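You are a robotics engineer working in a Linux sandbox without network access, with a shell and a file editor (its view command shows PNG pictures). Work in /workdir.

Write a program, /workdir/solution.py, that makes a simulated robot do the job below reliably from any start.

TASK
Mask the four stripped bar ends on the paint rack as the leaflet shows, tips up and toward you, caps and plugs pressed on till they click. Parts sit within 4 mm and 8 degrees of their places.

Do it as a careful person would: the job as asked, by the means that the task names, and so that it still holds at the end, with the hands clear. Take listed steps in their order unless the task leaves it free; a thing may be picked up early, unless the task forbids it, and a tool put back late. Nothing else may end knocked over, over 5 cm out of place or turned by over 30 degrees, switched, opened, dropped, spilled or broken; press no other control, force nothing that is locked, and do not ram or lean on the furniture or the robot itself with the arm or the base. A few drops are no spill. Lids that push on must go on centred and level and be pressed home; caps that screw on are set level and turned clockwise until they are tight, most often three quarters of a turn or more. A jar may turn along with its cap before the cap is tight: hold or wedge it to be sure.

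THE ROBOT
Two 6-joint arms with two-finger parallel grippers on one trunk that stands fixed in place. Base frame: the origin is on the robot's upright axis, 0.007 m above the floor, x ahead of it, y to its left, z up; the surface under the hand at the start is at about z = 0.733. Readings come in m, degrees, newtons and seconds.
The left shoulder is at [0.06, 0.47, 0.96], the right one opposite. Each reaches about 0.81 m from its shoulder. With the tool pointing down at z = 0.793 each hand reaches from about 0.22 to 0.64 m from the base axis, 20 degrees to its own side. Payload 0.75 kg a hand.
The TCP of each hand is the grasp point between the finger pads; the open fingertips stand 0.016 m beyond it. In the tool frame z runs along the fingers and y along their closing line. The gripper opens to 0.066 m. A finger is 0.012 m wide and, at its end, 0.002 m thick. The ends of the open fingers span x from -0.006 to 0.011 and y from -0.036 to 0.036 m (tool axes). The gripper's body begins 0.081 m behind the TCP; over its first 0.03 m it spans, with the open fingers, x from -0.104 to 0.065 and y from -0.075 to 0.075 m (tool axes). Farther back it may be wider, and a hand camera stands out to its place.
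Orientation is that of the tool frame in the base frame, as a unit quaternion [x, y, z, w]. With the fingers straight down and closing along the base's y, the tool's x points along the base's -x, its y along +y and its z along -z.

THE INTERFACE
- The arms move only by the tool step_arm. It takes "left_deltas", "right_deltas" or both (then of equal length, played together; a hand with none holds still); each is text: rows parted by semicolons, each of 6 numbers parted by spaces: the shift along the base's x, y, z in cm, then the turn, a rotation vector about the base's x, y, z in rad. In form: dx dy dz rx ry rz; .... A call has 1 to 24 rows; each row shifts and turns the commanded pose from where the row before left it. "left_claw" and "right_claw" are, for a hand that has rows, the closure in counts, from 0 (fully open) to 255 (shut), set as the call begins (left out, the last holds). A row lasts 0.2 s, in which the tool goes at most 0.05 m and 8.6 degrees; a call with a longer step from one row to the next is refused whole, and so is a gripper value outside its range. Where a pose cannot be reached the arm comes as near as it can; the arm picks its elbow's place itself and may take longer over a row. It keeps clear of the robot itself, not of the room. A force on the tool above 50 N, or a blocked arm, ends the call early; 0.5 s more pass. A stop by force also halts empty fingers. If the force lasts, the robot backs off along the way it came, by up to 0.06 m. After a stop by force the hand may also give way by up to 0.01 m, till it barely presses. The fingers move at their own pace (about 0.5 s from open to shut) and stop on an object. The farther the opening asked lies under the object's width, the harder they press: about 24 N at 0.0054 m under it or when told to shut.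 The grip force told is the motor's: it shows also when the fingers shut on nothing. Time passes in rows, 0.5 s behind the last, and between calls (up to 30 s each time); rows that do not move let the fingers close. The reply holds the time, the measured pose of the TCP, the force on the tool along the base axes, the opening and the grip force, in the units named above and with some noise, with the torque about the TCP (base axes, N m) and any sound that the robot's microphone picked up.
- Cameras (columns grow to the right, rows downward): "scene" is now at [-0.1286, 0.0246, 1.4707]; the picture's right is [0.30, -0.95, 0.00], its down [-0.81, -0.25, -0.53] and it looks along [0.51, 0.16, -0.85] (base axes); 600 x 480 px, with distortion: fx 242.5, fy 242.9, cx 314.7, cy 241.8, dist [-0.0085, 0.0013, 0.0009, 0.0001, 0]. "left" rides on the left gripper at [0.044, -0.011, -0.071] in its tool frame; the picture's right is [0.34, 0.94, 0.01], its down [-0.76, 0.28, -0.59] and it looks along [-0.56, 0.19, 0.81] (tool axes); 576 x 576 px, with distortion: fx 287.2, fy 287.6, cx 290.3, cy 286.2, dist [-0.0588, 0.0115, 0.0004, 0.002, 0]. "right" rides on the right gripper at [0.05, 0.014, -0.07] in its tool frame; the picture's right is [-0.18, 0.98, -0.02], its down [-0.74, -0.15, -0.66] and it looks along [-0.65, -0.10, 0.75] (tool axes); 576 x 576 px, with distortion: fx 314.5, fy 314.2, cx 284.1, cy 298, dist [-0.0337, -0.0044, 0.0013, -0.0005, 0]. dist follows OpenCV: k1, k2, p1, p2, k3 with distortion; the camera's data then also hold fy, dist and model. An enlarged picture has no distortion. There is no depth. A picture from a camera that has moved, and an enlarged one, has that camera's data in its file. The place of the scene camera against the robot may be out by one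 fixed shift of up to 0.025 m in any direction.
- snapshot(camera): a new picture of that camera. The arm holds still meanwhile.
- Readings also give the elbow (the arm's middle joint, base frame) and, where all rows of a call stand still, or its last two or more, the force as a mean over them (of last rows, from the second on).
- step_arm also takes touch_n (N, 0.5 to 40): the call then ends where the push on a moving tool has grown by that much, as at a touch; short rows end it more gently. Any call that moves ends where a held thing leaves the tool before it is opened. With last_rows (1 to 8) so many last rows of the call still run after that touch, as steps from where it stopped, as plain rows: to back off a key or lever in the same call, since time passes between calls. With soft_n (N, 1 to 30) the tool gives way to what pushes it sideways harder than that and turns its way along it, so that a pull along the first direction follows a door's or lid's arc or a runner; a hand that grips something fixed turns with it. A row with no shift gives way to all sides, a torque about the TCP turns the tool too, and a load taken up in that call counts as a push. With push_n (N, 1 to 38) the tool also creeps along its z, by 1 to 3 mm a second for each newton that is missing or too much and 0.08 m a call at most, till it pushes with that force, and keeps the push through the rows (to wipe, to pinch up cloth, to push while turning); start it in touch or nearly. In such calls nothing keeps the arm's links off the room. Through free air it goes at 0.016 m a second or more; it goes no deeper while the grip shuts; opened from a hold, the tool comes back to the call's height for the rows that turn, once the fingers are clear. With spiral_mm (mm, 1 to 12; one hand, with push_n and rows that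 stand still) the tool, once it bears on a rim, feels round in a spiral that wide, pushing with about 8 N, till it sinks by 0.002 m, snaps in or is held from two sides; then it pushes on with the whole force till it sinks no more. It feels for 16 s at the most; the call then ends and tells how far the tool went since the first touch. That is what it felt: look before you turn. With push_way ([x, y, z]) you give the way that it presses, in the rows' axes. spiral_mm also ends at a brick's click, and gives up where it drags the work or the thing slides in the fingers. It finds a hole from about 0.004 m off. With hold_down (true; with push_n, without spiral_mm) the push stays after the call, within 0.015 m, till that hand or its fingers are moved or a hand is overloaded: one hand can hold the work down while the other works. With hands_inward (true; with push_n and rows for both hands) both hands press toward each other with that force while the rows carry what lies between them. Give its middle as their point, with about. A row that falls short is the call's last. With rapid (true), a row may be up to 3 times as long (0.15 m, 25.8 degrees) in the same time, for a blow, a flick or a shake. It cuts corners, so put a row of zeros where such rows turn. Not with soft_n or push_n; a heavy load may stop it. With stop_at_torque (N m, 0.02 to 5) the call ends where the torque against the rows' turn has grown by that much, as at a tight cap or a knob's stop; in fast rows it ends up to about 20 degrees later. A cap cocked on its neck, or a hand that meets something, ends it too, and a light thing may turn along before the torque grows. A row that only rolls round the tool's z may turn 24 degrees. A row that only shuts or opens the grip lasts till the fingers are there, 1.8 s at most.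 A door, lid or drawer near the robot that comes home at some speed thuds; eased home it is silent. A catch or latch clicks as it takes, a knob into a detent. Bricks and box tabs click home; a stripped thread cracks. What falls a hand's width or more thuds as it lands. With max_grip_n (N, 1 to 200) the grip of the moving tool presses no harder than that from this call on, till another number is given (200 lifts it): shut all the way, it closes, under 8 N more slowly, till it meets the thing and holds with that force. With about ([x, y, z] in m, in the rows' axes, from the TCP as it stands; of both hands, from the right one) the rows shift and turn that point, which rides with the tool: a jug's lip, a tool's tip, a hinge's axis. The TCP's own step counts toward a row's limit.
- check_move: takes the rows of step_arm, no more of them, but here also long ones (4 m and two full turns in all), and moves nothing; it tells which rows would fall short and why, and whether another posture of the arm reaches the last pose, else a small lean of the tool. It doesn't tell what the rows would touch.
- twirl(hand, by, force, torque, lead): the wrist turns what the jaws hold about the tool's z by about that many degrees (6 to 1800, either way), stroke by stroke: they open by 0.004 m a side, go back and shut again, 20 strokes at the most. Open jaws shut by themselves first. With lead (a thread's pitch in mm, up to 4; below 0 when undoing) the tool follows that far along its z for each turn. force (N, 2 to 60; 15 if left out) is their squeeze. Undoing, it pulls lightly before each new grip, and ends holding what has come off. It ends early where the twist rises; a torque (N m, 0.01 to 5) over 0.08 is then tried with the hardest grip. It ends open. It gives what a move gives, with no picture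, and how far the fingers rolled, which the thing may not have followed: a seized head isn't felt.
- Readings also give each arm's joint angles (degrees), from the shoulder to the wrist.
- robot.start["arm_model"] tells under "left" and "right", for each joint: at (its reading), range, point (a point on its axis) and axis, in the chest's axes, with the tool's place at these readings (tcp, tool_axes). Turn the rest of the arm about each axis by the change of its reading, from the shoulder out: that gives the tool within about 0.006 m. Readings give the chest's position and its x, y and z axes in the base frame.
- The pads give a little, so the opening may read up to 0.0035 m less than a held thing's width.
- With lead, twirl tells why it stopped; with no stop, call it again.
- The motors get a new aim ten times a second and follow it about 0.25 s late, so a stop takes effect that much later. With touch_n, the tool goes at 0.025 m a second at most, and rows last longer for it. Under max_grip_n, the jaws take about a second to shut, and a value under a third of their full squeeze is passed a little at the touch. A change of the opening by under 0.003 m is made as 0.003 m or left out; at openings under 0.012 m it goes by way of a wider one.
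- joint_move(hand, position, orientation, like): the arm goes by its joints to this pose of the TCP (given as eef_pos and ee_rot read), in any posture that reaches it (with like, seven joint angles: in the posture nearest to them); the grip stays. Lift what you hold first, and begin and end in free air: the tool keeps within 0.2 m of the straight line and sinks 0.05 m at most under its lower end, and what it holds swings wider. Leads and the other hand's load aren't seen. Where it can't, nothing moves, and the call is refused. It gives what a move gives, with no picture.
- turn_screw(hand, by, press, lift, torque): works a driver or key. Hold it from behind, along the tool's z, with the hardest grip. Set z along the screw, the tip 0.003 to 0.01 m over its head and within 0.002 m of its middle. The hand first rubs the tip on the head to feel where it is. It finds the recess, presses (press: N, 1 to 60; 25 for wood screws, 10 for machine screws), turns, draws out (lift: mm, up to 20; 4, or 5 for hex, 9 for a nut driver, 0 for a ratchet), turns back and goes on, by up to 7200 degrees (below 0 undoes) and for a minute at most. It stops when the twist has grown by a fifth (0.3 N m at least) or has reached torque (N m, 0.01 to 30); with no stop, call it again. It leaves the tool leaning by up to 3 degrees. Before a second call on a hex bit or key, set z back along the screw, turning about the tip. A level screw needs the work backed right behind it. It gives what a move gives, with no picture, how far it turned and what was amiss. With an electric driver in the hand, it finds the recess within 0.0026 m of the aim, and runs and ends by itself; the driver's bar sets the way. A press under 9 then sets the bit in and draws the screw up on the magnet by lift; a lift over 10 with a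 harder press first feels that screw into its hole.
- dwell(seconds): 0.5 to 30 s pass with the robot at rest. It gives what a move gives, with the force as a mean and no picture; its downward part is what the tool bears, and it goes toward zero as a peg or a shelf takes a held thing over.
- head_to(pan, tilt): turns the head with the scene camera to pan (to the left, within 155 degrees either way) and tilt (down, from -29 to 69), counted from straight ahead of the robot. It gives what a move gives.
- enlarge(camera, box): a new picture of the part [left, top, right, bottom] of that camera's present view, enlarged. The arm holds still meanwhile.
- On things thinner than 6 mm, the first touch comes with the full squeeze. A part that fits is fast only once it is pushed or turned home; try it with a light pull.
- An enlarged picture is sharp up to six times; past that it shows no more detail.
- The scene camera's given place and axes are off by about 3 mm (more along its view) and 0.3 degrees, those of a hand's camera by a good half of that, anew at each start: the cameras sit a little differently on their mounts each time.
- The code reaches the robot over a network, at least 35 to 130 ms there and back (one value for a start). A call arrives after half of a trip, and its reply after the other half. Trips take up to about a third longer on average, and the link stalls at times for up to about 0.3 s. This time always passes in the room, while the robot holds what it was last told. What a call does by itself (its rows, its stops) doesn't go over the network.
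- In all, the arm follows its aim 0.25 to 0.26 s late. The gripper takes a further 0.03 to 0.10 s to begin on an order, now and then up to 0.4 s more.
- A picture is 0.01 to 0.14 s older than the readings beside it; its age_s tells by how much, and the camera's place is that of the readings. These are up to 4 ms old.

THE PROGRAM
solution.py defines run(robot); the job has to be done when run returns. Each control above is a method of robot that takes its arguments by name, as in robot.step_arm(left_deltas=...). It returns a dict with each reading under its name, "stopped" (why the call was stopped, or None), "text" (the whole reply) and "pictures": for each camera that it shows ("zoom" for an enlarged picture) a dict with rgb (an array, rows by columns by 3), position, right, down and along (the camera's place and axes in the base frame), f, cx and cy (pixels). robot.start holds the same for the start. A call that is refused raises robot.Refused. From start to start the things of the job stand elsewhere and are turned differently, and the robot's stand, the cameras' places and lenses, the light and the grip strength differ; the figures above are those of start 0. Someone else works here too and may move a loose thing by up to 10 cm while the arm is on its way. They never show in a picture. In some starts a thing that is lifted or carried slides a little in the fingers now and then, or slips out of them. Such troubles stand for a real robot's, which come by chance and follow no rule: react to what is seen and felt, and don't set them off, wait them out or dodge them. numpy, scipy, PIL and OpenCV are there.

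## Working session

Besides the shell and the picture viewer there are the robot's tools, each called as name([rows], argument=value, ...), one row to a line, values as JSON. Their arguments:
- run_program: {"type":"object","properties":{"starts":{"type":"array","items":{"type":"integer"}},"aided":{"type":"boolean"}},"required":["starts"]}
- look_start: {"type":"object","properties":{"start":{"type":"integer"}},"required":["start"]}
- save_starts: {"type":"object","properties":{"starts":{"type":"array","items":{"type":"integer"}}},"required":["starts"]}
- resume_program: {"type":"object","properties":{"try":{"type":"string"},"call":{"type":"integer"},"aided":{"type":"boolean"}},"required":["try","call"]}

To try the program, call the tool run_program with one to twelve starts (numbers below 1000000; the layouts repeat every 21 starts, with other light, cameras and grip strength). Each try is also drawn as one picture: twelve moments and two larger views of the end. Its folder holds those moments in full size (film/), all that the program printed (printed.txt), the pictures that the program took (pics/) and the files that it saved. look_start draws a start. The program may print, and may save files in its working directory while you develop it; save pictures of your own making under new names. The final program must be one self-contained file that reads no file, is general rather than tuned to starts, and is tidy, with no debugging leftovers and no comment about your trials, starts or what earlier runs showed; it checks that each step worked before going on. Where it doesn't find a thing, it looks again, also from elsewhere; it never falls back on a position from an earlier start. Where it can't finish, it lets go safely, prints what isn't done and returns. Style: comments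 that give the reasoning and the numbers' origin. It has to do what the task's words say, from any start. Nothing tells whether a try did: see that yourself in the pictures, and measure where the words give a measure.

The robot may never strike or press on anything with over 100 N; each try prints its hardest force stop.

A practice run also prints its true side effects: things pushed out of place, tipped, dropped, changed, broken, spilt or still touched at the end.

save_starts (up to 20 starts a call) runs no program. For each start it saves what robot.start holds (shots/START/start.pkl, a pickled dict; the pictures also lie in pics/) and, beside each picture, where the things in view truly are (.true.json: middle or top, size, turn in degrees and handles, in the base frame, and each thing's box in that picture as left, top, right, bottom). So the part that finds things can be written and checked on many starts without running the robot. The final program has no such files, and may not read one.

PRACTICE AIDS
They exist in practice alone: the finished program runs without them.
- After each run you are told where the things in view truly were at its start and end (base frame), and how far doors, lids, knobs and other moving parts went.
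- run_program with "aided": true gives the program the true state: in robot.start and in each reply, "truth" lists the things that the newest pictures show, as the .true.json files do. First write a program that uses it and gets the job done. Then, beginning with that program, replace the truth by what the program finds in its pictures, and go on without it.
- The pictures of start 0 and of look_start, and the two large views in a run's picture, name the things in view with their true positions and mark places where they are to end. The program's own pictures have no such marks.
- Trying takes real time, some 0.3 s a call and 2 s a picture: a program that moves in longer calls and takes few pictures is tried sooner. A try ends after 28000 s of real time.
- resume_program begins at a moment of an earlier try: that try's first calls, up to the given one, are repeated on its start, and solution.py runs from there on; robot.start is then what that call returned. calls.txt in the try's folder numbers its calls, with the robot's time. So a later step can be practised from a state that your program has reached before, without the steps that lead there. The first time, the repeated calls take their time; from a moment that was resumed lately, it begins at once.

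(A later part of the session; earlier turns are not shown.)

```bash
cd /workdir && cat src/d_picture.py src/e_world.py
```

```text
# ---------------------------------------------------------------- pictures

def edge_field(image):
    """Direction of the colour edge at each pixel, as (cos, sin) of twice its normal's angle.

    The length saturates toward 1 from about 2.5 grey levels a pixel, a few times the grain,
    so that faint and strong edges count alike and clutter averages out to zero.
    """
    smooth = cv2.GaussianBlur(image.astype(np.float32), (0, 0), .8)
    gx = cv2.Sobel(smooth, -1, 1, 0, scale=1 / 8)
    gy = cv2.Sobel(smooth, -1, 0, 1, scale=1 / 8)
    xx, yy, xy = (cv2.transform(g, np.ones((1, 3))) for g in (gx * gx, gy * gy, gx * gy))
    norm = xx + yy + 3 * 2.5 ** 2
    return (xx - yy) / norm, 2 * xy / norm


def sample(image, pixels):
    """Image values at pixel positions of any shape (..., 2)."""
    grid = pixels.reshape(len(pixels), -1, 2).astype(np.float32)
    values = cv2.remap(image, grid, None, cv2.INTER_LINEAR, borderMode=cv2.BORDER_REPLICATE)
    return values.reshape(pixels.shape[:-1] + image.shape[2:])


def peaks(scores, floor, apart):
    """Local maxima above floor as (score, column, row), best first."""
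    top = cv2.dilate(scores, np.ones((2 * apart + 1,) * 2))
    rows, columns = np.nonzero((scores >= top) & (scores > floor))
    return sorted(zip(scores[rows, columns], columns, rows), reverse=True)


def told_pose(data):
    """A camera's pose as the robot tells it (x right, y down, z along the view)."""
    u, _, vt = np.linalg.svd(np.c_[data["right"], data["down"], data["along"]])
    return frame(data["position"], u @ vt)


class Picture:
    """An undistorted picture. Poses in here are a shape's pose in the camera's frame,
    with lengths divided by the things' common scale, which one picture cannot tell."""

    def __init__(self, camera, data):
        self.camera = camera
        self.rgb = np.ascontiguousarray(data["rgb"], np.uint8)
        self.smooth = cv2.GaussianBlur(self.rgb, (0, 0), .8)
        self.f = data["f"]
        self.centre = np.array([data["cx"], data["cy"]]) - .5  # counted from the first pixel's middle
        self.size = np.array(self.rgb.shape[1::-1])
        self.told = told_pose(data)
        self.covers = []  # what may hide things: owner, corners in the picture, test of points

    def project(self, points):
        return self.f * points[..., :2] / np.maximum(points[..., 2:], 1e-3) + self.centre

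    def inside(self, pixels, border=4):
        return ((pixels > border) & (pixels < self.size - 1 - border)).all(-1)

    def shows(self, points, owner=None):
        """Which points (camera's frame) are in the picture and hidden by no other thing."""
        pixels = self.project(points)
        shown = self.inside(pixels) & (points[:, 2] > .01)
        for other, low, high, hides in self.covers:
            near = shown & ((pixels > low) & (pixels < high)).all(1)
            if other is not owner and near.any():
                shown[near] = ~hides(points[near])
        return shown

    def outline(self, shape, pose, owner=None):
        """Visible edge points (shape's frame), their pixels and their normals in the picture."""
        points, tangents = shape.outline(inverse(pose)[:3, 3])
        placed = apply(pose, points)
        shown = self.shows(placed, owner)
        pixels = self.project(placed[shown])
        run = unit(self.project(placed[shown] + 1e-4 * tangents[shown] @ pose[:3, :3].T) - pixels)
        return points[shown], pixels, run[:, ::-1] * [1, -1]

    def shift_scores(self, pixels, normals, reach, pixels_per_mm):
        """How well an outline agrees with the picture's edges for each shift up to `reach` pixels.

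        Works at 2 pixels a mm at most, where the models' small errors don't matter.
        Returns the scores and the size of their cells in pixels.
        """
        step = max(1.0, pixels_per_mm / 2)
        cells = int(reach / step) + 1
        origin = pixels.min(0) - (cells + 4) * step
        at = np.round((pixels - origin) / step).astype(int)
        source = self.rgb if step < 2 else cv2.blur(self.rgb, (int(step) | 1,) * 2)
        patch = cv2.warpAffine(source, np.c_[np.eye(2) * step, origin], tuple(map(int, at.max(0) + cells + 5)),
                               flags=cv2.INTER_LINEAR | cv2.WARP_INVERSE_MAP, borderMode=cv2.BORDER_REPLICATE)
        cos, sin = edge_field(patch)
        scores = np.zeros((2 * cells + 1,) * 2, np.float32)
        for (u, v), (nx, ny) in zip(at.tolist(), normals.tolist()):
            window = slice(v - cells, v + cells + 1), slice(u - cells, u + cells + 1)
            scores += (nx * nx - ny * ny) * cos[window] + 2 * nx * ny * sin[window]
        return scores / len(at), step

    def nearest_edges(self, pixels, normals, reach, width):
        """Offset along each normal to the likeliest edge within reach, and that edge's clearness (0..1)."""
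        offsets = np.arange(-int(reach) - 2, int(reach) + 3.0)
        along = np.linspace(-width, width, 5)[:, None] * (normals[:, None, None, ::-1] * [1, -1])
        strip = sample(self.smooth, pixels[:, None, None] + offsets[:, None, None] * normals[:, None, None] + along)
        profile = strip.mean(2)
        slope = np.linalg.norm(profile[:, 2:] - profile[:, :-2], axis=2) / 2
        before, here, after = slope[:, :-2], slope[:, 1:-1], slope[:, 2:]
        offsets = offsets[2:-2]
        merit = ((here >= before) & (here > after)) * np.sqrt(here) * np.exp(-(offsets / reach) ** 2)
        pick = np.arange(len(pixels)), merit.argmax(1)
        before, here, after = before[pick], here[pick], after[pick]
        fraction = np.clip((after - before) / np.maximum(4 * here - 2 * before - 2 * after, 1e-6), -.5, .5)
        return offsets[pick[1]] + fraction, (merit[pick] > 0) * here ** 2 / (here ** 2 + 2.5 ** 2)

    def fit(self, shape, pose, freedom, owner=None):
        """Pull a nearly right pose onto the picture's edges; freedom is the covariance of its twist."""
        total = np.zeros(6)
        for slack in (2.2, 1.6, 1.2, 1.0, 1.0):
            points, pixels, normals = self.outline(shape, pose, owner)
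            if len(points) < 12:
                return None
            placed = apply(pose, points)
            per_mm = self.f * MM / placed[:, 2].mean()
            # Edges scatter by about 0.4 pixels, and the models are good to about 0.1 mm.
            sigma = np.hypot(.4, .1 * per_mm)
            offset, clear = self.nearest_edges(pixels, normals, 3.5 * sigma * slack, max(1.0, per_mm))
            pull = np.c_[normals * self.f, -(normals * (pixels - self.centre)).sum(1)] / placed[:, 2:]
            A = np.c_[pull, np.cross(placed - pose[:3, 3], pull)] / sigma
            offset /= sigma
            step = np.zeros(6)
            for soft in (3.0, 2.0, 1.5):
                weight = clear / (1 + ((offset - A @ step) / (soft * slack)) ** 2) ** 2
                information = A.T @ (A * weight[:, None])
                step = np.linalg.solve(np.eye(6) + freedom @ information, freedom @ A.T @ (weight * offset) - total)
            total += step
            pose = nudged(pose, step)
        left = offset - A @ step
        quality = np.mean(clear * np.exp(-(left / 1.5) ** 2 / 2))
        return Sighting(pose, information, A.T @ (weight * left), quality, len(points), placed.mean(0))

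    def best_fit(self, shape, poses, reach, freedom, owner=None, tries=3):
        """The best fit from several rough poses, each of which may be off by `reach` across the view."""
        starts = []
        for pose in poses:
            points, pixels, normals = self.outline(shape, pose, owner)
            if len(points) >= 20:
                depth = apply(pose, points)[:, 2].mean()
                scores, step = self.shift_scores(pixels, normals, reach * self.f / depth, MM * self.f / depth)
                _, score, _, cell = cv2.minMaxLoc(scores)
                shift = (np.array(cell) - len(scores) // 2) * step * depth / self.f
                starts.append((score * len(points) ** .25, shifted(pose, np.r_[shift, 0])))
        starts.sort(key=lambda start: -start[0])
        fits = [self.fit(shape, pose, freedom, owner) for _, pose in starts[:tries]]
        return max(filter(None, fits), key=lambda fit: fit.quality * fit.count ** .25, default=None)


class Sighting:
    """A shape's fitted pose in one picture, with how firmly the picture holds each direction."""

    def __init__(self, pose, information, pull, quality, count, middle):
        self.pose, self.quality, self.count = pose, quality, count
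        # Shading and blur shift all edges of an outline together, which no number of points
        # averages out: about 0.1 mm across the view, 0.7 % in distance and 0.5 degrees.
        bias = spread(.1, .5)
        bias[:3, :3] += np.outer(middle, middle) * .007 ** 2 + np.eye(3) * (middle @ middle) * 2e-4 ** 2
        carry = lever(pose[:3, 3] - middle)
        damping = np.linalg.inv(np.eye(6) + information @ carry @ bias @ carry.T)
        information = damping @ information
        self.root = np.linalg.cholesky((information + information.T) / 2 + np.eye(6)).T
        self.rest = np.linalg.solve(self.root.T, damping @ pull)

    def misfit(self, pose):
        """How far a pose is from what was seen, in standard deviations (6 numbers)."""
        return self.rest - self.root @ twist_between(self.pose, pose)


# ---------------------------------------------------------------- what is known

class Thing:
    def __init__(self, kind, slot):
        self.kind, self.shape, self.slot = kind, SHAPES[kind], slot
        self.turn = np.eye(3)  # the orientation that its slot's small turn is counted from
        self.hand = None       # the side that holds it; its slot is then in that tool's frame
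        self.seat = None       # the number of the pin that it is mounted over
        self.known = False


class World:
    """One Kalman filter over the arms' and cameras' errors and the poses of all things.

    The true tool lies degrees away from its reading, but nearly all of that is a fixed offset of
    each joint, which pictures of known things reveal. The rest, the "wobble", is remembered only
    as long as the hand stays near the same place.
    """
    OFFSETS = {"left": slice(0, 6), "right": slice(6, 12)}
    WOBBLE = {"left": slice(12, 18), "right": slice(18, 24)}
    MOUNT = {"left": slice(24, 30), "right": slice(30, 36), "scene": slice(36, 42)}
    TABLE, SCALE = 42, 43
    WOBBLE_SPREAD = spread(.5, .12)

    def __init__(self, start):
        kinds = ["rack", "holder"] + 4 * ["spindle", "collar", "bar", "cap", "plug"]
        self.things = [Thing(kind, slice(44 + 6 * i, 50 + 6 * i)) for i, kind in enumerate(kinds)]
        self.rack, self.holder = self.things[:2]
        self.joints, self.opening, self.last_look = {}, {}, {}
        self.read(start)
        self.mounts = {side: inverse(arm_pose(side, self.joints[side])[0]) @ told_pose(start["pictures"][side])
                       for side in SIDES}  # each hand camera's pose in its tool's frame, as told
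        self.x = np.zeros(44 + 6 * len(kinds))
        self.x[[self.TABLE, self.SCALE]] = .74, 1.01
        self.P = np.zeros((len(self.x),) * 2)
        # The spreads are a little wider than the errors that the robot's description names.
        for side in SIDES:
            self.loosen(self.OFFSETS[side], np.diag(np.array([.8, .5, .5, 2.5, 1.5, 2]) * DEG) ** 2)
            self.loosen(self.WOBBLE[side], self.WOBBLE_SPREAD)
            self.loosen(self.MOUNT[side], spread(1.6, .2))
        self.loosen(self.MOUNT["scene"], spread(14, 1.2))
        self.P[self.TABLE, self.TABLE], self.P[self.SCALE, self.SCALE] = .012 ** 2, .06 ** 2

    @property
    def table(self):
        return self.x[self.TABLE]

    @property
    def scale(self):
        return self.x[self.SCALE]

    def known(self, kind=None):
        return [thing for thing in self.things if thing.known and kind in (None, thing.kind)]

    def read(self, reply):
        for side in SIDES:
            self.joints[side], self.opening[side] = read_joints(reply, side), reply[side + "_grip_width"]

    def loosen(self, slot, covariance):
        self.P[slot, slot] += covariance

    # Each of the next four returns a pose and its twist per entry of the state.

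    def tool(self, side):
        T, per_joint = arm_pose(side, self.joints[side] + self.x[self.OFFSETS[side]])
        J = np.zeros((6, len(self.x)))
        J[:, self.OFFSETS[side]], J[:, self.WOBBLE[side]] = per_joint, np.eye(6)
        return nudged(T, self.x[self.WOBBLE[side]]), J

    def _carried(self, side, local, slot):
        tool, J = self.tool(side) if side else (np.eye(4), np.zeros((6, len(self.x))))
        T = tool @ nudged(local, self.x[slot])
        J = lever(T[:3, 3] - tool[:3, 3]) @ J
        J[:, slot] = both(tool)
        return T, J

    def camera(self, picture):
        name = picture.camera
        if name == "scene":
            return self._carried(None, picture.told, self.MOUNT[name])
        return self._carried(name, self.mounts[name], self.MOUNT[name])

    def locate(self, thing):
        return self._carried(thing.hand, frame(R=thing.turn), thing.slot)

    def pose(self, thing):
        return self.locate(thing)[0]

    def skin(self, shape, pose):
        return apply(pose, shape.skin * self.scale)

    def _relative(self, viewer, thing):
        (A, JA), (B, JB) = viewer, self.locate(thing)
        return inverse(A) @ B, both(A.T) @ (JB - lever(B[:3, 3] - A[:3, 3]) @ JA)

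    def expected(self, picture, thing):
        """The thing's pose as the picture should show it, and its twist per entry of the state."""
        T, J = self._relative(self.camera(picture), thing)
        T[:3, 3] /= self.scale
        J[:3, self.SCALE] -= T[:3, 3]
        J[:3] /= self.scale
        return T, J

    def to_picture(self, picture, pose):
        T = inverse(self.camera(picture)[0]) @ pose
        return frame(T[:3, 3] / self.scale, T[:3, :3])

    def from_picture(self, picture, pose):
        return self.camera(picture)[0] @ frame(pose[:3, 3] * self.scale, pose[:3, :3])

    def _put(self, thing, pose, J, noise, hand=None):
        """Forget where the thing was. J tells what its new pose depends on."""
        linked = J @ self.P
        self.P[thing.slot], self.P[:, thing.slot] = linked, linked.T
        self.P[thing.slot, thing.slot] = linked @ J.T + noise
        self.x[thing.slot] = np.r_[pose[:3, 3], 0, 0, 0]
        thing.turn, thing.hand, thing.known = pose[:3, :3].copy(), hand, True

    def put_on_table(self, thing, pose, doubt=30.0, lies_flat=True):
        J = np.zeros((6, len(self.x)))
        J[2, self.TABLE] = 1
        lift, tilt = (.2, .3) if lies_flat else (3, 6)
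        self._put(thing, pose, J, spread([doubt, doubt, lift], [tilt, tilt, 3]))
        thing.seat = None

    def put_on(self, thing, base, local, noise):
        """The thing sits on another, at `local` (unscaled) in that one's frame."""
        T, J = self.locate(base)
        arm = T[:3, :3] @ local[:3, 3]
        J = lever(arm * self.scale) @ J
        J[:3, self.SCALE] += arm
        self._put(thing, frame(T[:3, 3] + arm * self.scale, (T @ local)[:3, :3]), J, noise)

    def put_in_hand(self, thing, side, held, noise):
        """The pads centre and square the thing; along them it stays where it was seen."""
        J = self._relative(self.tool(side), thing)[1]
        self._put(thing, held, J * np.array([1, 0, 1, 0, 1, 0])[:, None], noise, side)
        thing.seat = None

    def prepare(self, picture):
        """Let the wobble fade by the way gone since the last picture, and note what hides what."""
        side, picture.covers = picture.camera, []
        if side != "scene":
            way = twist_between(self.last_look.get(side, np.eye(4)), picture.told)
            keep = np.exp(-np.linalg.norm(way / np.repeat([.15, 30 * DEG], 3)) - .02)
            self.last_look[side], slot = picture.told, self.WOBBLE[side]
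            self.x[slot] *= keep
            self.P[slot] *= keep
            self.P[:, slot] *= keep
            self.loosen(slot, (1 - keep ** 2) * self.WOBBLE_SPREAD)
            mount, opening = nudged(self.mounts[side], self.x[self.MOUNT[side]]), self.opening[side]
            picture.covers.append((side, 0, picture.size,
                                   lambda points: behind_fingers(opening, mount[:3, 3], apply(mount, points))))
        for thing in self.known():
            self.add_cover(picture, thing)

    def add_cover(self, picture, thing):
        pose = self.expected(picture, thing)[0]
        pixels, back = picture.project(apply(pose, thing.shape.skin[::5])), inverse(pose)
        if picture.inside(pixels).any():
            picture.covers.append((thing, pixels.min(0) - 8, pixels.max(0) + 8,
                                   lambda points: thing.shape.hides(back[:3, 3], apply(back, points))))

    def absorb(self, picture, sightings):
        """Update the state from {thing: sighting}; returns those that agree with all the rest."""
        if not sightings:
            return {}
        before = self.x.copy()
        weights = np.ones(len(sightings))
        for _ in range(4):
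            rows = [(sighting, *self.expected(picture, thing)) for thing, sighting in sightings.items()]
            H = np.vstack([sighting.root @ J for sighting, _, J in rows])
            misfit = np.concatenate([sighting.misfit(T) for sighting, T, _ in rows]) + H @ (self.x - before)
            HP = H @ self.P
            gain = np.linalg.solve(HP @ H.T + np.diag(np.repeat(1 / weights, 6)), HP).T
            self.x = before + gain @ misfit
            squares = ((misfit - H @ (self.x - before)).reshape(-1, 6) ** 2).sum(1)
            weights = 1 / (1 + (squares / 25) ** 2)
        self.P -= gain @ HP
        self.P = (self.P + self.P.T) / 2
        return {thing: sighting for (thing, sighting), square in zip(sightings.items(), squares) if square < 80}

    def observe(self, picture, things):
        """Look for things where they are expected and learn from them; returns {thing: sighting}.

        While the camera's pose is vague only the small, round things match. They settle it,
        and a second round gets the long ones.
        """
        seen = self.absorb(picture, self._match(picture, things))
        if seen:
            seen.update(self.absorb(picture, self._match(picture, [t for t in things if t not in seen])))
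        return seen

    def in_view(self, picture, thing):
        """The thing's expected outline, if enough of it shows to know it by."""
        pose = self.expected(picture, thing)[0]
        if any(cover[0] is thing for cover in picture.covers) and picture.f * MM > .65 * pose[2, 3]:
            outline = picture.outline(thing.shape, pose, thing)
            if len(outline[0]) >= max(22, .1 * len(thing.shape.edges)):
                return outline
        return None

    def _match(self, picture, things):
        entries, options, rows, noise = [], [], [], []
        for thing in things:
            outline = self.in_view(picture, thing)
            if outline is None:
                continue
            (points, pixels, normals), (pose, J) = outline, self.expected(picture, thing)
            middle = apply(pose, points).mean(0)
            per_m = picture.f / middle[2]
            row = per_m * np.c_[np.eye(2), -middle[:2] / middle[2]] @ (lever(middle - pose[:3, 3]) @ J)[:3]
            reach = 3.5 * np.sqrt(np.diag(row @ self.P @ row.T).max()) + 2 * MM * per_m
            scores, step = picture.shift_scores(pixels, normals, min(reach, 90), MM * per_m)
            found = np.array(peaks(scores, .2, 2)[:6])
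            if len(found):
                # A true outline scores 0.4 to 0.9 and clutter up to about 0.25.
                worth = 30 * (found[:, 0] - .15) * min(1, len(points) / 70) ** .5
                options.append(np.c_[worth, (found[:, 1:] - len(scores) // 2) * step])
                noise.append(np.linalg.inv(normals.T @ normals / len(normals) + .01 * np.eye(2)) * step ** 2)
                entries.append((thing, pose, J, per_m))
                rows.append(row)
        if not entries:
            return {}
        H = np.vstack(rows)
        S = H @ self.P @ H.T + block_diag(*noise)
        shifts = consistent_shifts(options, S, noise)
        if not shifts:
            return {}
        used = np.ravel([(2 * i, 2 * i + 1) for i in shifts])
        gain = np.linalg.solve(S[np.ix_(used, used)], H[used] @ self.P).T
        change, P = gain @ np.concatenate(list(shifts.values())), self.P - gain @ H[used] @ self.P
        sightings = {}
        for i, shift in shifts.items():
            thing, pose, J, per_m = entries[i]
            start = shifted(nudged(pose, J @ change), np.r_[shift - rows[i] @ change, 0] / per_m)
            sighting = picture.fit(thing.shape, start, 2 * J @ P @ J.T + spread(.5, .7), thing)
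            if sighting and sighting.quality > .33:
                sightings[thing] = sighting
        return sightings


def consistent_shifts(options, S, noise):
    """Choose at most one shift per thing, so that together they are likeliest.

    options holds rows (worth, du, dv) for each thing, S the joint covariance of all shifts.
    Each of the best rows is tried as a seed and then grown by whatever fits it best.
    """
    def grow(seed):
        mean, cov, chosen, total, offers = np.zeros(len(S)), S, {}, 0.0, seed
        while offers:
            gains = []
            for i, rows in offers.items():
                pair = slice(2 * i, 2 * i + 2)
                off, own = rows[:, 1:] - mean[pair], cov[pair, pair]
                gain = rows[:, 0] - (np.sum(off @ np.linalg.inv(own) * off, 1)
                                     + np.log(np.linalg.det(own) / np.linalg.det(noise[i]))) / 2
                gains.append((gain.max(), i, gain.argmax()))
            gain, i, row = max(gains)
            if gain < 0:
                break
            pair, total, chosen[i] = slice(2 * i, 2 * i + 2), total + gain, offers[i][row, 1:]
            share = cov[:, pair] @ np.linalg.inv(cov[pair, pair])
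            mean, cov = mean + share @ (chosen[i] - mean[pair]), cov - share @ cov[pair]
            offers = {j: rows for j, rows in enumerate(options) if j not in chosen}
        return total, chosen

    seeds = sorted(((row[0], i, j) for i, rows in enumerate(options) for j, row in enumerate(rows)), reverse=True)
    return max((grow({i: options[i][j:j + 1]}) for _, i, j in seeds[:8]), key=lambda result: result[0])[1]
```

```bash
cd /workdir && cat src/f_search.py src/g_plan.py
```

```text
# ---------------------------------------------------------------- finding things

# Hue (degrees) and saturation ranges, wide enough for the cameras' colour casts. Shape tells the
# parts apart; colour only rules out look-alikes such as the painted bar ends.
COLOURS = {"collar": ((150, 215), (.25, 1)), "cap": ((-5, 36), (.45, 1)), "plug": ((37, 70), (.45, 1)),
           "spindle": ((8, 55), (.15, .65)), "bar": ((-60, 300), (0, .3))}
# The circles on top of an upright part: their height and radii, and a radius with plain colour (mm).
TOP_CIRCLES = {"collar": (8.5, (16, 11.5), 14), "cap": (14, (15.5,), 7), "plug": (25.5, (10.3,), 5),
               "spindle": (69, (9.8,), 4), "bar": (RING_HEIGHT, (16, 11), 13.5)}


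def has_colour(kind, rgb):
    """Which of these colours (n x 3) a part of that kind may have."""
    hue, saturation, _ = cv2.cvtColor(np.float32(rgb).reshape(1, -1, 3) / 255, cv2.COLOR_RGB2HSV)[0].T
    hue = (hue + 60) % 360 - 60
    (hue_low, hue_high), (low, high) = COLOURS[kind]
    return (hue >= hue_low) & (hue <= hue_high) & (saturation >= low) & (saturation <= high)


def standing(kind, place, yaw=0.0):
    """The pose of a thing that stands upright at that place."""
    if kind == "bar":  # its ring is taller than its tube, so it tips forward a little
        return frame(place + .3 * MM * EZ, rot(EZ * yaw) @ rot(EY * 1.1 * DEG))
    return frame(place, rot(EZ * yaw))


class TopView:
    """A picture laid out on the table's plane, a pixel per mm; rows follow x and columns y."""
    CORNER, SIZE = np.array([.16, -.64]), (680, 1280)  # all that the arms can reach

    def __init__(self, world, picture):
        self.world, self.picture, self.level = world, picture, world.table
        camera = world.camera(picture)[0]
        self.eye, back = camera[:3, 3], inverse(camera)
        lens = np.r_[np.c_[np.eye(2) * picture.f, picture.centre], [EZ]]
        plane = lens @ np.c_[back[:3, 1] * MM, back[:3, 0] * MM, apply(back, np.r_[self.CORNER, self.level])]
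        self.rgb, self.covered = (
            cv2.warpPerspective(image, plane, self.SIZE[::-1], flags=cv2.INTER_LINEAR | cv2.WARP_INVERSE_MAP)
            for image in (picture.rgb, picture.rgb.any(2).astype(np.uint8)))
        self.field = edge_field(self.rgb)

    def magnification(self, height):
        return (self.eye[2] - self.level) / (self.eye[2] - self.level - height)

    def foot(self, column, row, height):
        """The place on the table under a point of that height which shows at this pixel."""
        shown = self.CORNER + np.array([row, column]) * MM
        return np.r_[self.eye[:2] + (shown - self.eye[:2]) / self.magnification(height), self.level]

    def pixels(self, points):
        shown = self.eye[:2] + (points[:, :2] - self.eye[:2]) * self.magnification(points[:, 2:] - self.level)
        return (shown - self.CORNER)[:, ::-1] / MM

    def circles(self, kind):
        """Places where the top of an upright part of that kind seems to be, likeliest first."""
        height, radii, plain = TOP_CIRCLES[kind]
        height *= self.world.scale * MM
        size = self.world.scale * self.magnification(height)
        v, u = np.mgrid[-24:25, -24:25]
        ring = sum(np.exp(-(np.hypot(u, v) - radius * size) ** 2 / 1.5) for radius in radii)
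        scores = sum(cv2.filter2D(channel, -1, wave(2 * np.arctan2(v, u)) * ring / ring.sum())
                     for channel, wave in zip(self.field, (np.cos, np.sin)))
        angle = np.arange(16) * np.pi / 8
        dimmest = .8 * np.median(self.rgb[self.covered > 0][::50]) if kind == "bar" else 0
        places = []
        for _, column, row in peaks(scores, .3, 4):
            colour = np.median(sample(self.rgb, [column, row] + plain * size * np.c_[np.cos(angle), np.sin(angle)]), 0)
            if has_colour(kind, colour)[0] and colour.min() >= dimmest:
                places.append(self.foot(column, row, height))
        return places

    def boards(self, half_x, half_y, height, yaws):
        """Places and yaws at which a board's top face (sizes in mm) seems to be, likeliest first."""
        height *= self.world.scale * MM
        half_x, half_y = (round(half * self.world.scale * self.magnification(height) / 2) for half in (half_x, half_y))
        cos, sin = edge_field(cv2.resize(self.rgb, None, fx=.5, fy=.5, interpolation=cv2.INTER_AREA))
        found = []
        for yaw in yaws:
            turn = cv2.getRotationMatrix2D((cos.shape[1] / 2, cos.shape[0] / 2), yaw / DEG, 1)
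            upright = cv2.warpAffine(np.float32(cos * np.cos(2 * yaw) - sin * np.sin(2 * yaw)), turn,
                                     cos.shape[::-1], flags=cv2.INTER_LINEAR | cv2.WARP_INVERSE_MAP)
            ends = cv2.dilate(cv2.blur(upright, (1, 2 * half_x + 1)), np.ones((1, 2)))
            sides = cv2.dilate(cv2.blur(-upright, (2 * half_y + 1, 1)), np.ones((2, 1)))
            edges = np.array([np.roll(ends, half_y, 1), np.roll(ends, -half_y, 1),
                              np.roll(sides, half_x, 0), np.roll(sides, -half_x, 0)])
            for score, column, row in peaks(edges.mean(0) + edges.min(0), .5, 10)[:3]:
                found.append((score, self.foot(*(2 * turn @ [column, row, 1] - .5), height), yaw))
        return [entry[1:] for entry in sorted(found, key=lambda entry: -entry[0])]


def adopt(world, picture, thing, sighting, height=0.0):
    """Enter an upright thing, whose origin is that high over the table, where it was sighted."""
    pose, eye = world.from_picture(picture, sighting.pose), world.camera(picture)[0][:3, 3]
    ray = pose[:3, 3] - eye
    place = eye + ray * (world.table + height - eye[2]) / ray[2]
    world.put_on_table(thing, standing(thing.kind, place, heading(pose[:3, 0])))
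    thing.known = bool(world.absorb(picture, {thing: sighting}))
    if thing.known:
        world.add_cover(picture, thing)


def search_freedom(world, pose):
    """How far a fit may stray from a rough pose: mostly along the view, while the scale is vague."""
    freedom = spread(2, 2)
    freedom[:3, :3] += np.outer(pose[:3, 3], pose[:3, 3]) * (.04 if len(world.known()) < 3 else .006) ** 2
    return freedom


def find_upright(world, picture):
    """Search a picture for the parts and boards whose places aren't known."""
    for kind in ("cap", "collar", "spindle", "plug", "bar"):
        missing = [thing for thing in world.things if thing.kind == kind and not thing.known]
        if not missing:
            continue
        found = []
        for place in TopView(world, picture).circles(kind)[:12 if kind == "bar" else 50]:
            if all(np.linalg.norm(world.pose(other)[:2, 3] - place[:2]) > .015 for other in world.known()):
                yaws = np.arange(0, 360, 3) * DEG if kind == "bar" else [0]
                poses = [world.to_picture(picture, standing(kind, place, yaw)) for yaw in yaws]
                sighting = picture.best_fit(SHAPES[kind], poses, 3 * MM, search_freedom(world, poses[0]))
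                if sighting and sighting.quality > (.42 if kind == "bar" else .52):
                    found.append((sighting, place))
        found.sort(key=lambda entry: -entry[0].quality)
        for thing in missing:
            if found:
                sighting, place = found[0]
                found = [entry for entry in found if np.linalg.norm(entry[1] - place) > .015]
                adopt(world, picture, thing, sighting, HOLE_FLOOR * MM if kind == "plug" else 0)
    if not world.rack.known:  # it faces the robot
        boards = TopView(world, picture).boards(31.1, 122.2, RACK_HEIGHT, np.arange(-36, 37, 1.2) * DEG)
        find_board(world, picture, world.rack, [standing("rack", *board) for board in boards[:12]])
    plugs = [world.pose(plug)[:3, 3] for plug in world.known("plug") if plug.seat is None and not plug.hand]
    if plugs and not world.holder.known:  # it is under the plugs, with the first of them in any hole
        yaws = [heading(plug - plugs[0]) + np.pi / 2 for plug in plugs[1:]] or np.arange(0, 180, 2) * DEG
        find_board(world, picture, world.holder, [
            standing("holder", np.r_[plugs[0][:2], world.table], yaw) @ frame(EY * hole * PLUG_PITCH * world.scale * MM)
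            for yaw in yaws for hole in (-1.5, -.5, .5, 1.5)])


def find_board(world, picture, thing, poses):
    poses = [world.to_picture(picture, pose) for pose in poses]
    sighting = poses and picture.best_fit(thing.shape, poses, 3 * MM, search_freedom(world, poses[0]), tries=5)
    if sighting and sighting.quality > .4:
        adopt(world, picture, thing, sighting)


def stitched(tiles):
    """One picture's data from enlarged parts of the same view."""
    f = tiles[0]["f"]
    corners = np.array([(np.array(corner) - (tile["cx"], tile["cy"])) * f / tile["f"]
                        for tile in tiles for corner in ((0, 0), np.shape(tile["rgb"])[1::-1])])
    centre, size = -corners.min(0), tuple(int(n) for n in np.ptp(corners, axis=0))
    rgb = np.zeros(size[::-1] + (3,), np.uint8)
    for tile in tiles:
        zoom = f / tile["f"]
        place = np.c_[np.eye(2) * zoom, centre - zoom * np.array([tile["cx"], tile["cy"]])]
        source = np.ascontiguousarray(tile["rgb"], np.uint8)
        core = np.pad(np.ones(np.subtract(source.shape[:2], 6), np.uint8), 3)
        inner = cv2.warpAffine(core, place, size, flags=cv2.INTER_NEAREST) > 0
        rgb[inner] = cv2.warpAffine(source, place, size, flags=cv2.INTER_CUBIC)[inner]
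    return dict(tiles[0], rgb=rgb, cx=centre[0], cy=centre[1])


# ---------------------------------------------------------------- planning

class Clutter:
    """All that is on the table besides the job's things, as an upper bound on its height."""
    CELL = 4  # mm

    def __init__(self, world, picture):
        view = TopView(world, picture)
        size = (view.SIZE[1] // self.CELL, view.SIZE[0] // self.CELL)
        light = np.log(cv2.resize(view.rgb, size, interpolation=cv2.INTER_AREA) + 8.0)
        covered = cv2.erode(cv2.resize(view.covered, size), np.ones((3, 3))) > 0
        # Most of the middle is bare table. Shadows dim it, but hardly change its tint.
        light -= np.median(light[35:110, 60:-60].reshape(-1, 3), 0)
        brightness = light.mean(2)
        bare = (np.linalg.norm(light - brightness[..., None], axis=2) < .1) & (brightness > -.8) & (brightness < .5)
        ours = np.zeros(bare.shape, np.uint8)
        for thing in world.known():
            pixels = view.pixels(world.skin(thing.shape, world.pose(thing))) / self.CELL
            ours[tuple(np.clip(pixels, 0, np.subtract(size, 1)).astype(int).T[::-1])] = 1
        bare = np.uint8(bare & covered) | cv2.dilate(ours, np.ones((7, 7)))
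        self.bare = cv2.morphologyEx(cv2.morphologyEx(bare, cv2.MORPH_CLOSE, np.ones((3, 3))),
                                     cv2.MORPH_OPEN, np.ones((3, 3)))
        # Nothing stands before the table's near edge. Elsewhere a thing can be only as tall
        # as the column over its place shows no bare table behind it.
        taken = np.uint8((self.bare == 0) & (np.maximum.accumulate(self.bare, 0) > 0) & covered)
        nadir = (view.eye[:2] - view.CORNER)[::-1] / MM / self.CELL
        column, self.height = taken.copy(), np.zeros(bare.shape, np.float32)
        for height in np.arange(.01, .3, .01):
            self.height[column > 0] = height
            zoom = view.magnification(height)
            column &= cv2.warpAffine(taken, np.c_[np.eye(2) * zoom, nadir * (1 - zoom)], size,
                                     flags=cv2.INTER_NEAREST | cv2.WARP_INVERSE_MAP, borderValue=1)
        self.height = cv2.dilate(self.height, np.ones((5, 5)))

    def cells(self, points):
        cells = (points[:, :2] - TopView.CORNER) / MM / self.CELL
        return tuple(np.clip(cells, 0, np.subtract(self.bare.shape, 1)).astype(int).T)


def hull_points(corners, spacing):
    """Points about that far apart all over the convex hull of the corners."""
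    points = []
    for a, b, c in corners[ConvexHull(corners).simplices]:
        u, v = np.meshgrid(*(steps(0, 1, spacing / 2 / np.linalg.norm(edge)) for edge in (b - a, c - a)))
        inside = u + v <= 1
        points.append(a + np.outer(u[inside], b - a) + np.outer(v[inside], c - a))
    points = np.vstack([corners] + points)
    return points[np.unique(np.round(points / spacing), axis=0, return_index=True)[1]]


def box_points(box, spacing):
    return hull_points(np.array([(x, y, z) for x in box[0] for y in box[1] for z in box[2]]), spacing)


FINGER_POINTS = hull_points(FINGER_CORNERS, 7 * MM)
BODY_POINTS = np.vstack([box_points(box, 14 * MM) for box in HAND_BOXES])
CAMERA_POINTS = box_points(MM * np.array([(-16, 15), (-11, 11), (-24, 4)]), 8 * MM)  # round its lens


def finger_points(opening):
    finger = FINGER_POINTS + EY * opening / 2
    return np.vstack([finger, finger * [1, -1, 1]])


# For each kind, in mm: the width where it is gripped, how far over its lower end the fingertips
# stay, and how far it slides along its seat from first touch to home.
WIDTH = {"spindle": 21.1, "collar": 32.0, "bar": 21.6, "cap": 32.1, "plug": 21.7}
TIP_HEIGHT = {"spindle": 38.0, "collar": 1.8, "bar": 3.0, "cap": 4.0, "plug": STEM + 3}
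TRAVEL = {"spindle": PIN_HEIGHT, "collar": SPINDLE_HEIGHT - SHOULDER, "cap": CAP_DEPTH, "plug": STEM,
          "bar": SPINDLE_HEIGHT - SHOULDER - COLLAR_HEIGHT}
PAD = np.array([3.5, 0, 10]) * MM  # the middle of the pads' ends in the tool frame
PLAY = 5 * MM                      # each open finger's distance from the part
HOVER = 45 * MM                    # the fingers are clear of any part this far back from its grip


def grasps(kind, scale):
    """The ways to hold a part, as its poses in the tool frame (n x 4 x 4), and what each costs.

    The pads close across its round body, and the tool leans by a pitch about their line. The rack
    lies beyond the reach of an upright tool, so parts have to be taken at the lean they go on with.
    On a bar end's level tube the tool may also roll a little to the side.
    """
    ways, costs = [], []
    corners = np.array([(x, y, 15.7 * MM) for x in (-2.5 * MM, 10 * MM)
                        for y in np.array([-1, 1]) * (WIDTH[kind] * MM / 2 + PLAY)]) - PAD
    for pitch in np.arange(-48, 57, 8):
        for spin, roll in [(s, r) for s in (0, 180) for r in (-20, -10, 0, 10, 20)] if kind == "bar" else [(0, 0)]:
            R = rot(EX * roll * DEG) @ rot(EZ * spin * DEG) @ rot(EY * (180 - pitch) * DEG)
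            grip = EZ * (TIP_HEIGHT[kind] * scale * MM - (corners @ R[2]).min())
            cost = .6 * (pitch / 45) ** 2
            if kind == "bar":
                # Near its centre of gravity. At a steep pitch its own tip blocks the camera.
                grip = np.array([50 * scale * MM, 0, TUBE_HEIGHT * scale * MM])
                grip += rot(EX * roll * DEG)[:, 2] * max(0, 1.5 * MM - grip[2] - (corners @ R[2]).min())
                cost += .4 * (roll / 20) ** 2 + (max(abs(pitch) - 25, 0) / 15) ** 2
            ways.append(inverse(frame(grip - R @ PAD, R)))
            costs.append(cost)
    return np.array(ways), np.array(costs)


def posture_cost(q):
    """Keeps away from a stretched elbow and a straight wrist, where small moves go badly."""
    elbow, wrist = q[..., 2] / DEG, abs(q[..., 4]) / DEG
    cost = ((np.maximum(60 - elbow, 0) / 18) ** 2 + (np.maximum(elbow - 140, 0) / 15) ** 2
            + (np.maximum(30 - wrist, 0) / 15) ** 2 + .1 * q[..., 3] ** 2 + .05 * q[..., 5] ** 2)
    fine = ((q > JOINT_LOW + 8 * DEG) & (q < JOINT_HIGH - 8 * DEG)).all(-1) & (elbow > 28) & (wrist > 10)
    return np.where(fine, cost, np.inf)


class Room:
    """What the hand has to keep clear of: the table, the clutter and the things but one."""

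    def __init__(self, world, clutter, without=None, planned=()):
        self.world, self.clutter = world, clutter
        bodies = [(thing.shape, world.pose(thing)) for thing in world.known() if thing is not without and not thing.hand]
        self.points = np.vstack([world.skin(shape, pose) for shape, pose in bodies + list(planned)])
        self.tree = cKDTree(self.points, balanced_tree=False, compact_nodes=True)
        self.top = self.points[:, 2].max()

    def body(self, side):
        return np.vstack([BODY_POINTS, CAMERA_POINTS + self.world.mounts[side][:3, 3]])

    def gaps(self, points):
        """Each point's distance from the table and the things, up to 25 mm."""
        gaps = np.minimum(points[:, 2] - self.world.table, .025)
        low = points[:, 2] < self.top + .025
        gaps[low] = np.minimum(gaps[low], self.tree.query(points[low], distance_upper_bound=.025)[0])
        return gaps

    def in_clutter(self, points):
        """How deep the points reach under the clutter's greatest possible height."""
        height = self.clutter.height[self.clutter.cells(points)]
        return (height - (points[:, 2] - self.world.table))[height > 0].max(initial=0)

    def hand_cost(self, side, tool, opening, way_out):
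        """What it costs to have the open hand there and along its way out."""
        hand = np.vstack([finger_points(opening), self.body(side)])
        tips = np.tile(hand[:, 2] > -10 * MM, 3)
        points = np.vstack([apply(tool, hand) + way_out * part for part in (0, .35, 1)])
        gaps = self.gaps(points)
        # The fingertips are placed to about 1 mm; the rest is known and modelled less well.
        tip_gap, other_gap, depth = gaps[tips].min() - 1.2 * MM, gaps[~tips].min() - 4 * MM, self.in_clutter(points)
        if min(tip_gap, other_gap) < 0:
            return np.inf
        return np.exp(-tip_gap / (1.5 * MM)) + 3 * np.exp(-other_gap / (4 * MM)) + (depth > 0) * (3 + depth / .01)


class Station:
    """All the ways in which one arm could hold a part at one pose: costs per grasp and spin.

    The clearance of a way is worked out only when it looks the best one.
    """

    def __init__(self, room, side, kind, held, pose, way_out):
        self.room, self.side, self.kind, self.way_out = room, side, kind, way_out
        spins = [0] if kind == "bar" else np.arange(0, 360, 10) * DEG
        self.poses = np.array([pose @ frame(R=rot(EZ * spin)) for spin in spins])
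        self.tools = self.poses @ np.linalg.inv(held)[:, None]
        back = self.tools.copy()
        back[..., :3, 3] += way_out
        q = arm_joints(side, self.tools)
        self.cost = (posture_cost(q) + posture_cost(arm_joints(side, back, q[..., 3]))) / 2 + self.GUESS
        self.checked = ~np.isfinite(self.cost)

    GUESS = .5  # what the clearance costs where there is fair room

    def check(self, grasp):
        """Work out the clearance of this grasp's best spin; False if that was done before."""
        way = grasp, self.cost[grasp].argmin()
        if self.checked[way]:
            return False
        opening = WIDTH[self.kind] * self.room.world.scale * MM + 2 * PLAY
        self.cost[way] += max(self.room.hand_cost(self.side, self.tools[way], opening, self.way_out) - self.GUESS, 0)
        self.checked[way] = True
        return True

    def pose(self, grasp):
        return self.poses[self.cost[grasp].argmin()]


# One carry: the part's pose in the tool, and its poses (with the spin that suits the arm) at both ends.
Carry = namedtuple("Carry", "cost side held start end")
NO_CARRY = Carry(np.inf, None, None, None, None)


class Planner:
    """Finds carries for the parts of one kind."""

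    def __init__(self, room, kind):
        self.kind = kind
        self.held, cost = grasps(kind, room.world.scale)
        own = cKDTree(SHAPES[kind].skin * room.world.scale)
        self.cost = {side: np.where([own.query(apply(inverse(held), room.body(side)), distance_upper_bound=.006)[0].min()
                                     < 1 for held in self.held], np.inf, cost) for side in SIDES}

    def stations(self, room, pose, way_out=EZ * HOVER):
        return [Station(room, side, self.kind, self.held, pose, way_out) for side in SIDES]

    def totals(self, starts, ends):
        return np.array([self.cost[a.side] + a.cost.min(1) + b.cost.min(1) for a, b in zip(starts, ends)])

    def carry(self, starts, ends):
        while True:
            totals = self.totals(starts, ends)
            arm, grasp = np.unravel_index(totals.argmin(), totals.shape)
            if not np.isfinite(totals[arm, grasp]):
                return NO_CARRY
            if not (starts[arm].check(grasp) or ends[arm].check(grasp)):
                return Carry(totals[arm, grasp], SIDES[arm], self.held[grasp],
                             starts[arm].pose(grasp), ends[arm].pose(grasp))

    def by_way_of_table(self, room, starts, ends):
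        """The first of two carries that meet on a free spot of the table, with the cost of both."""
        world, clutter = room.world, room.clutter
        free = clutter.bare.copy()
        free[clutter.cells(room.points)] = 0
        space = cv2.distanceTransform(free, cv2.DIST_L2, 5) * clutter.CELL * MM
        spots = []
        for x in np.arange(.26, .56, .03):
            for y in np.arange(-.42, .43, .03):
                for yaw in (120, 150, 180, 210, 240) if self.kind == "bar" else (0,):
                    pose = standing(self.kind, np.array([x, y, world.table]), yaw * DEG)
                    gap = space[clutter.cells(apply(pose, SHAPES[self.kind].skin[::20] * world.scale))].min()
                    if gap > .015:
                        spot = self.stations(room, pose)
                        hope = self.totals(starts, spot).min() + self.totals(spot, ends).min()
                        spots.append((hope, 3 * np.exp(-gap / .025), spot))
        best = NO_CARRY
        for tried, (hope, crowding, spot) in enumerate(sorted(spots, key=lambda entry: entry[0] + entry[1])):
            if hope + crowding >= best.cost or tried >= (10 if best.side else 60):
                break
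            first = self.carry(starts, spot)
            cost = first.cost + crowding + (self.carry(spot, ends).cost if first.side else 0)
            if cost < best.cost:
                best = first._replace(cost=cost)
        return best


def raised(side, q, lift):
    """The joints that put the tool this much higher, drawn in where the arm would get too straight."""
    tool = shifted(arm_pose(side, q)[0], EZ * lift)
    wrist = tool[:3, 3] - HAND * tool[:3, 2] - SHOULDERS[side]
    reach = max(.58, np.linalg.norm(wrist - EZ * lift))
    beyond = max(0, np.hypot(*wrist[:2]) - np.sqrt(reach ** 2 - wrist[2] ** 2))
    return arm_joints(side, shifted(tool, -beyond * unit(wrist * [1, 1, 0])), q[3])


def joint_line(a, b):
    """Rows from a to b (without a), each at most about 4 cm at the tool and 7 degrees in a joint."""
    n = int(max(abs(b - a)[:3].max() * .6 / .04, abs(b - a).max() / (7 * DEG))) + 1
    return list(np.linspace(a, b, n + 1)[1:])


def route(room, side, start, goal, hand):
    """Joint rows from start to goal that arch over all in the way; hand holds its points and its load's."""
    def tightest(rows):
        points = np.vstack([apply(arm_pose(side, q)[0], hand) for q in rows])
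        return room.gaps(points).min() - room.in_clutter(points)

    wanted = min(.02, tightest([start, goal]) - 2 * MM)
    best = -np.inf, None
    heights = [arm_pose(side, q)[0][2, 3] for q in (start, goal)]
    for level in [min(heights)] + list(max(heights) + np.arange(0, .16, .03)):
        corners = [raised(side, q, level - height) for q, height in zip((start, goal), heights) if level > height + .005]
        corners = [start] + corners + [goal]
        rows = np.array([start] + [q for a, b in zip(corners, corners[1:]) for q in joint_line(a, b)])
        gap = tightest(np.vstack([rows, (rows[1:] + rows[:-1]) / 2]))
        if gap > best[0] and (best[1] is None or ((rows > JOINT_LOW) & (rows < JOINT_HIGH)).all()):
            best = gap, list(rows[1:])
        if best[0] >= wanted:
            break
    return best[1]
```

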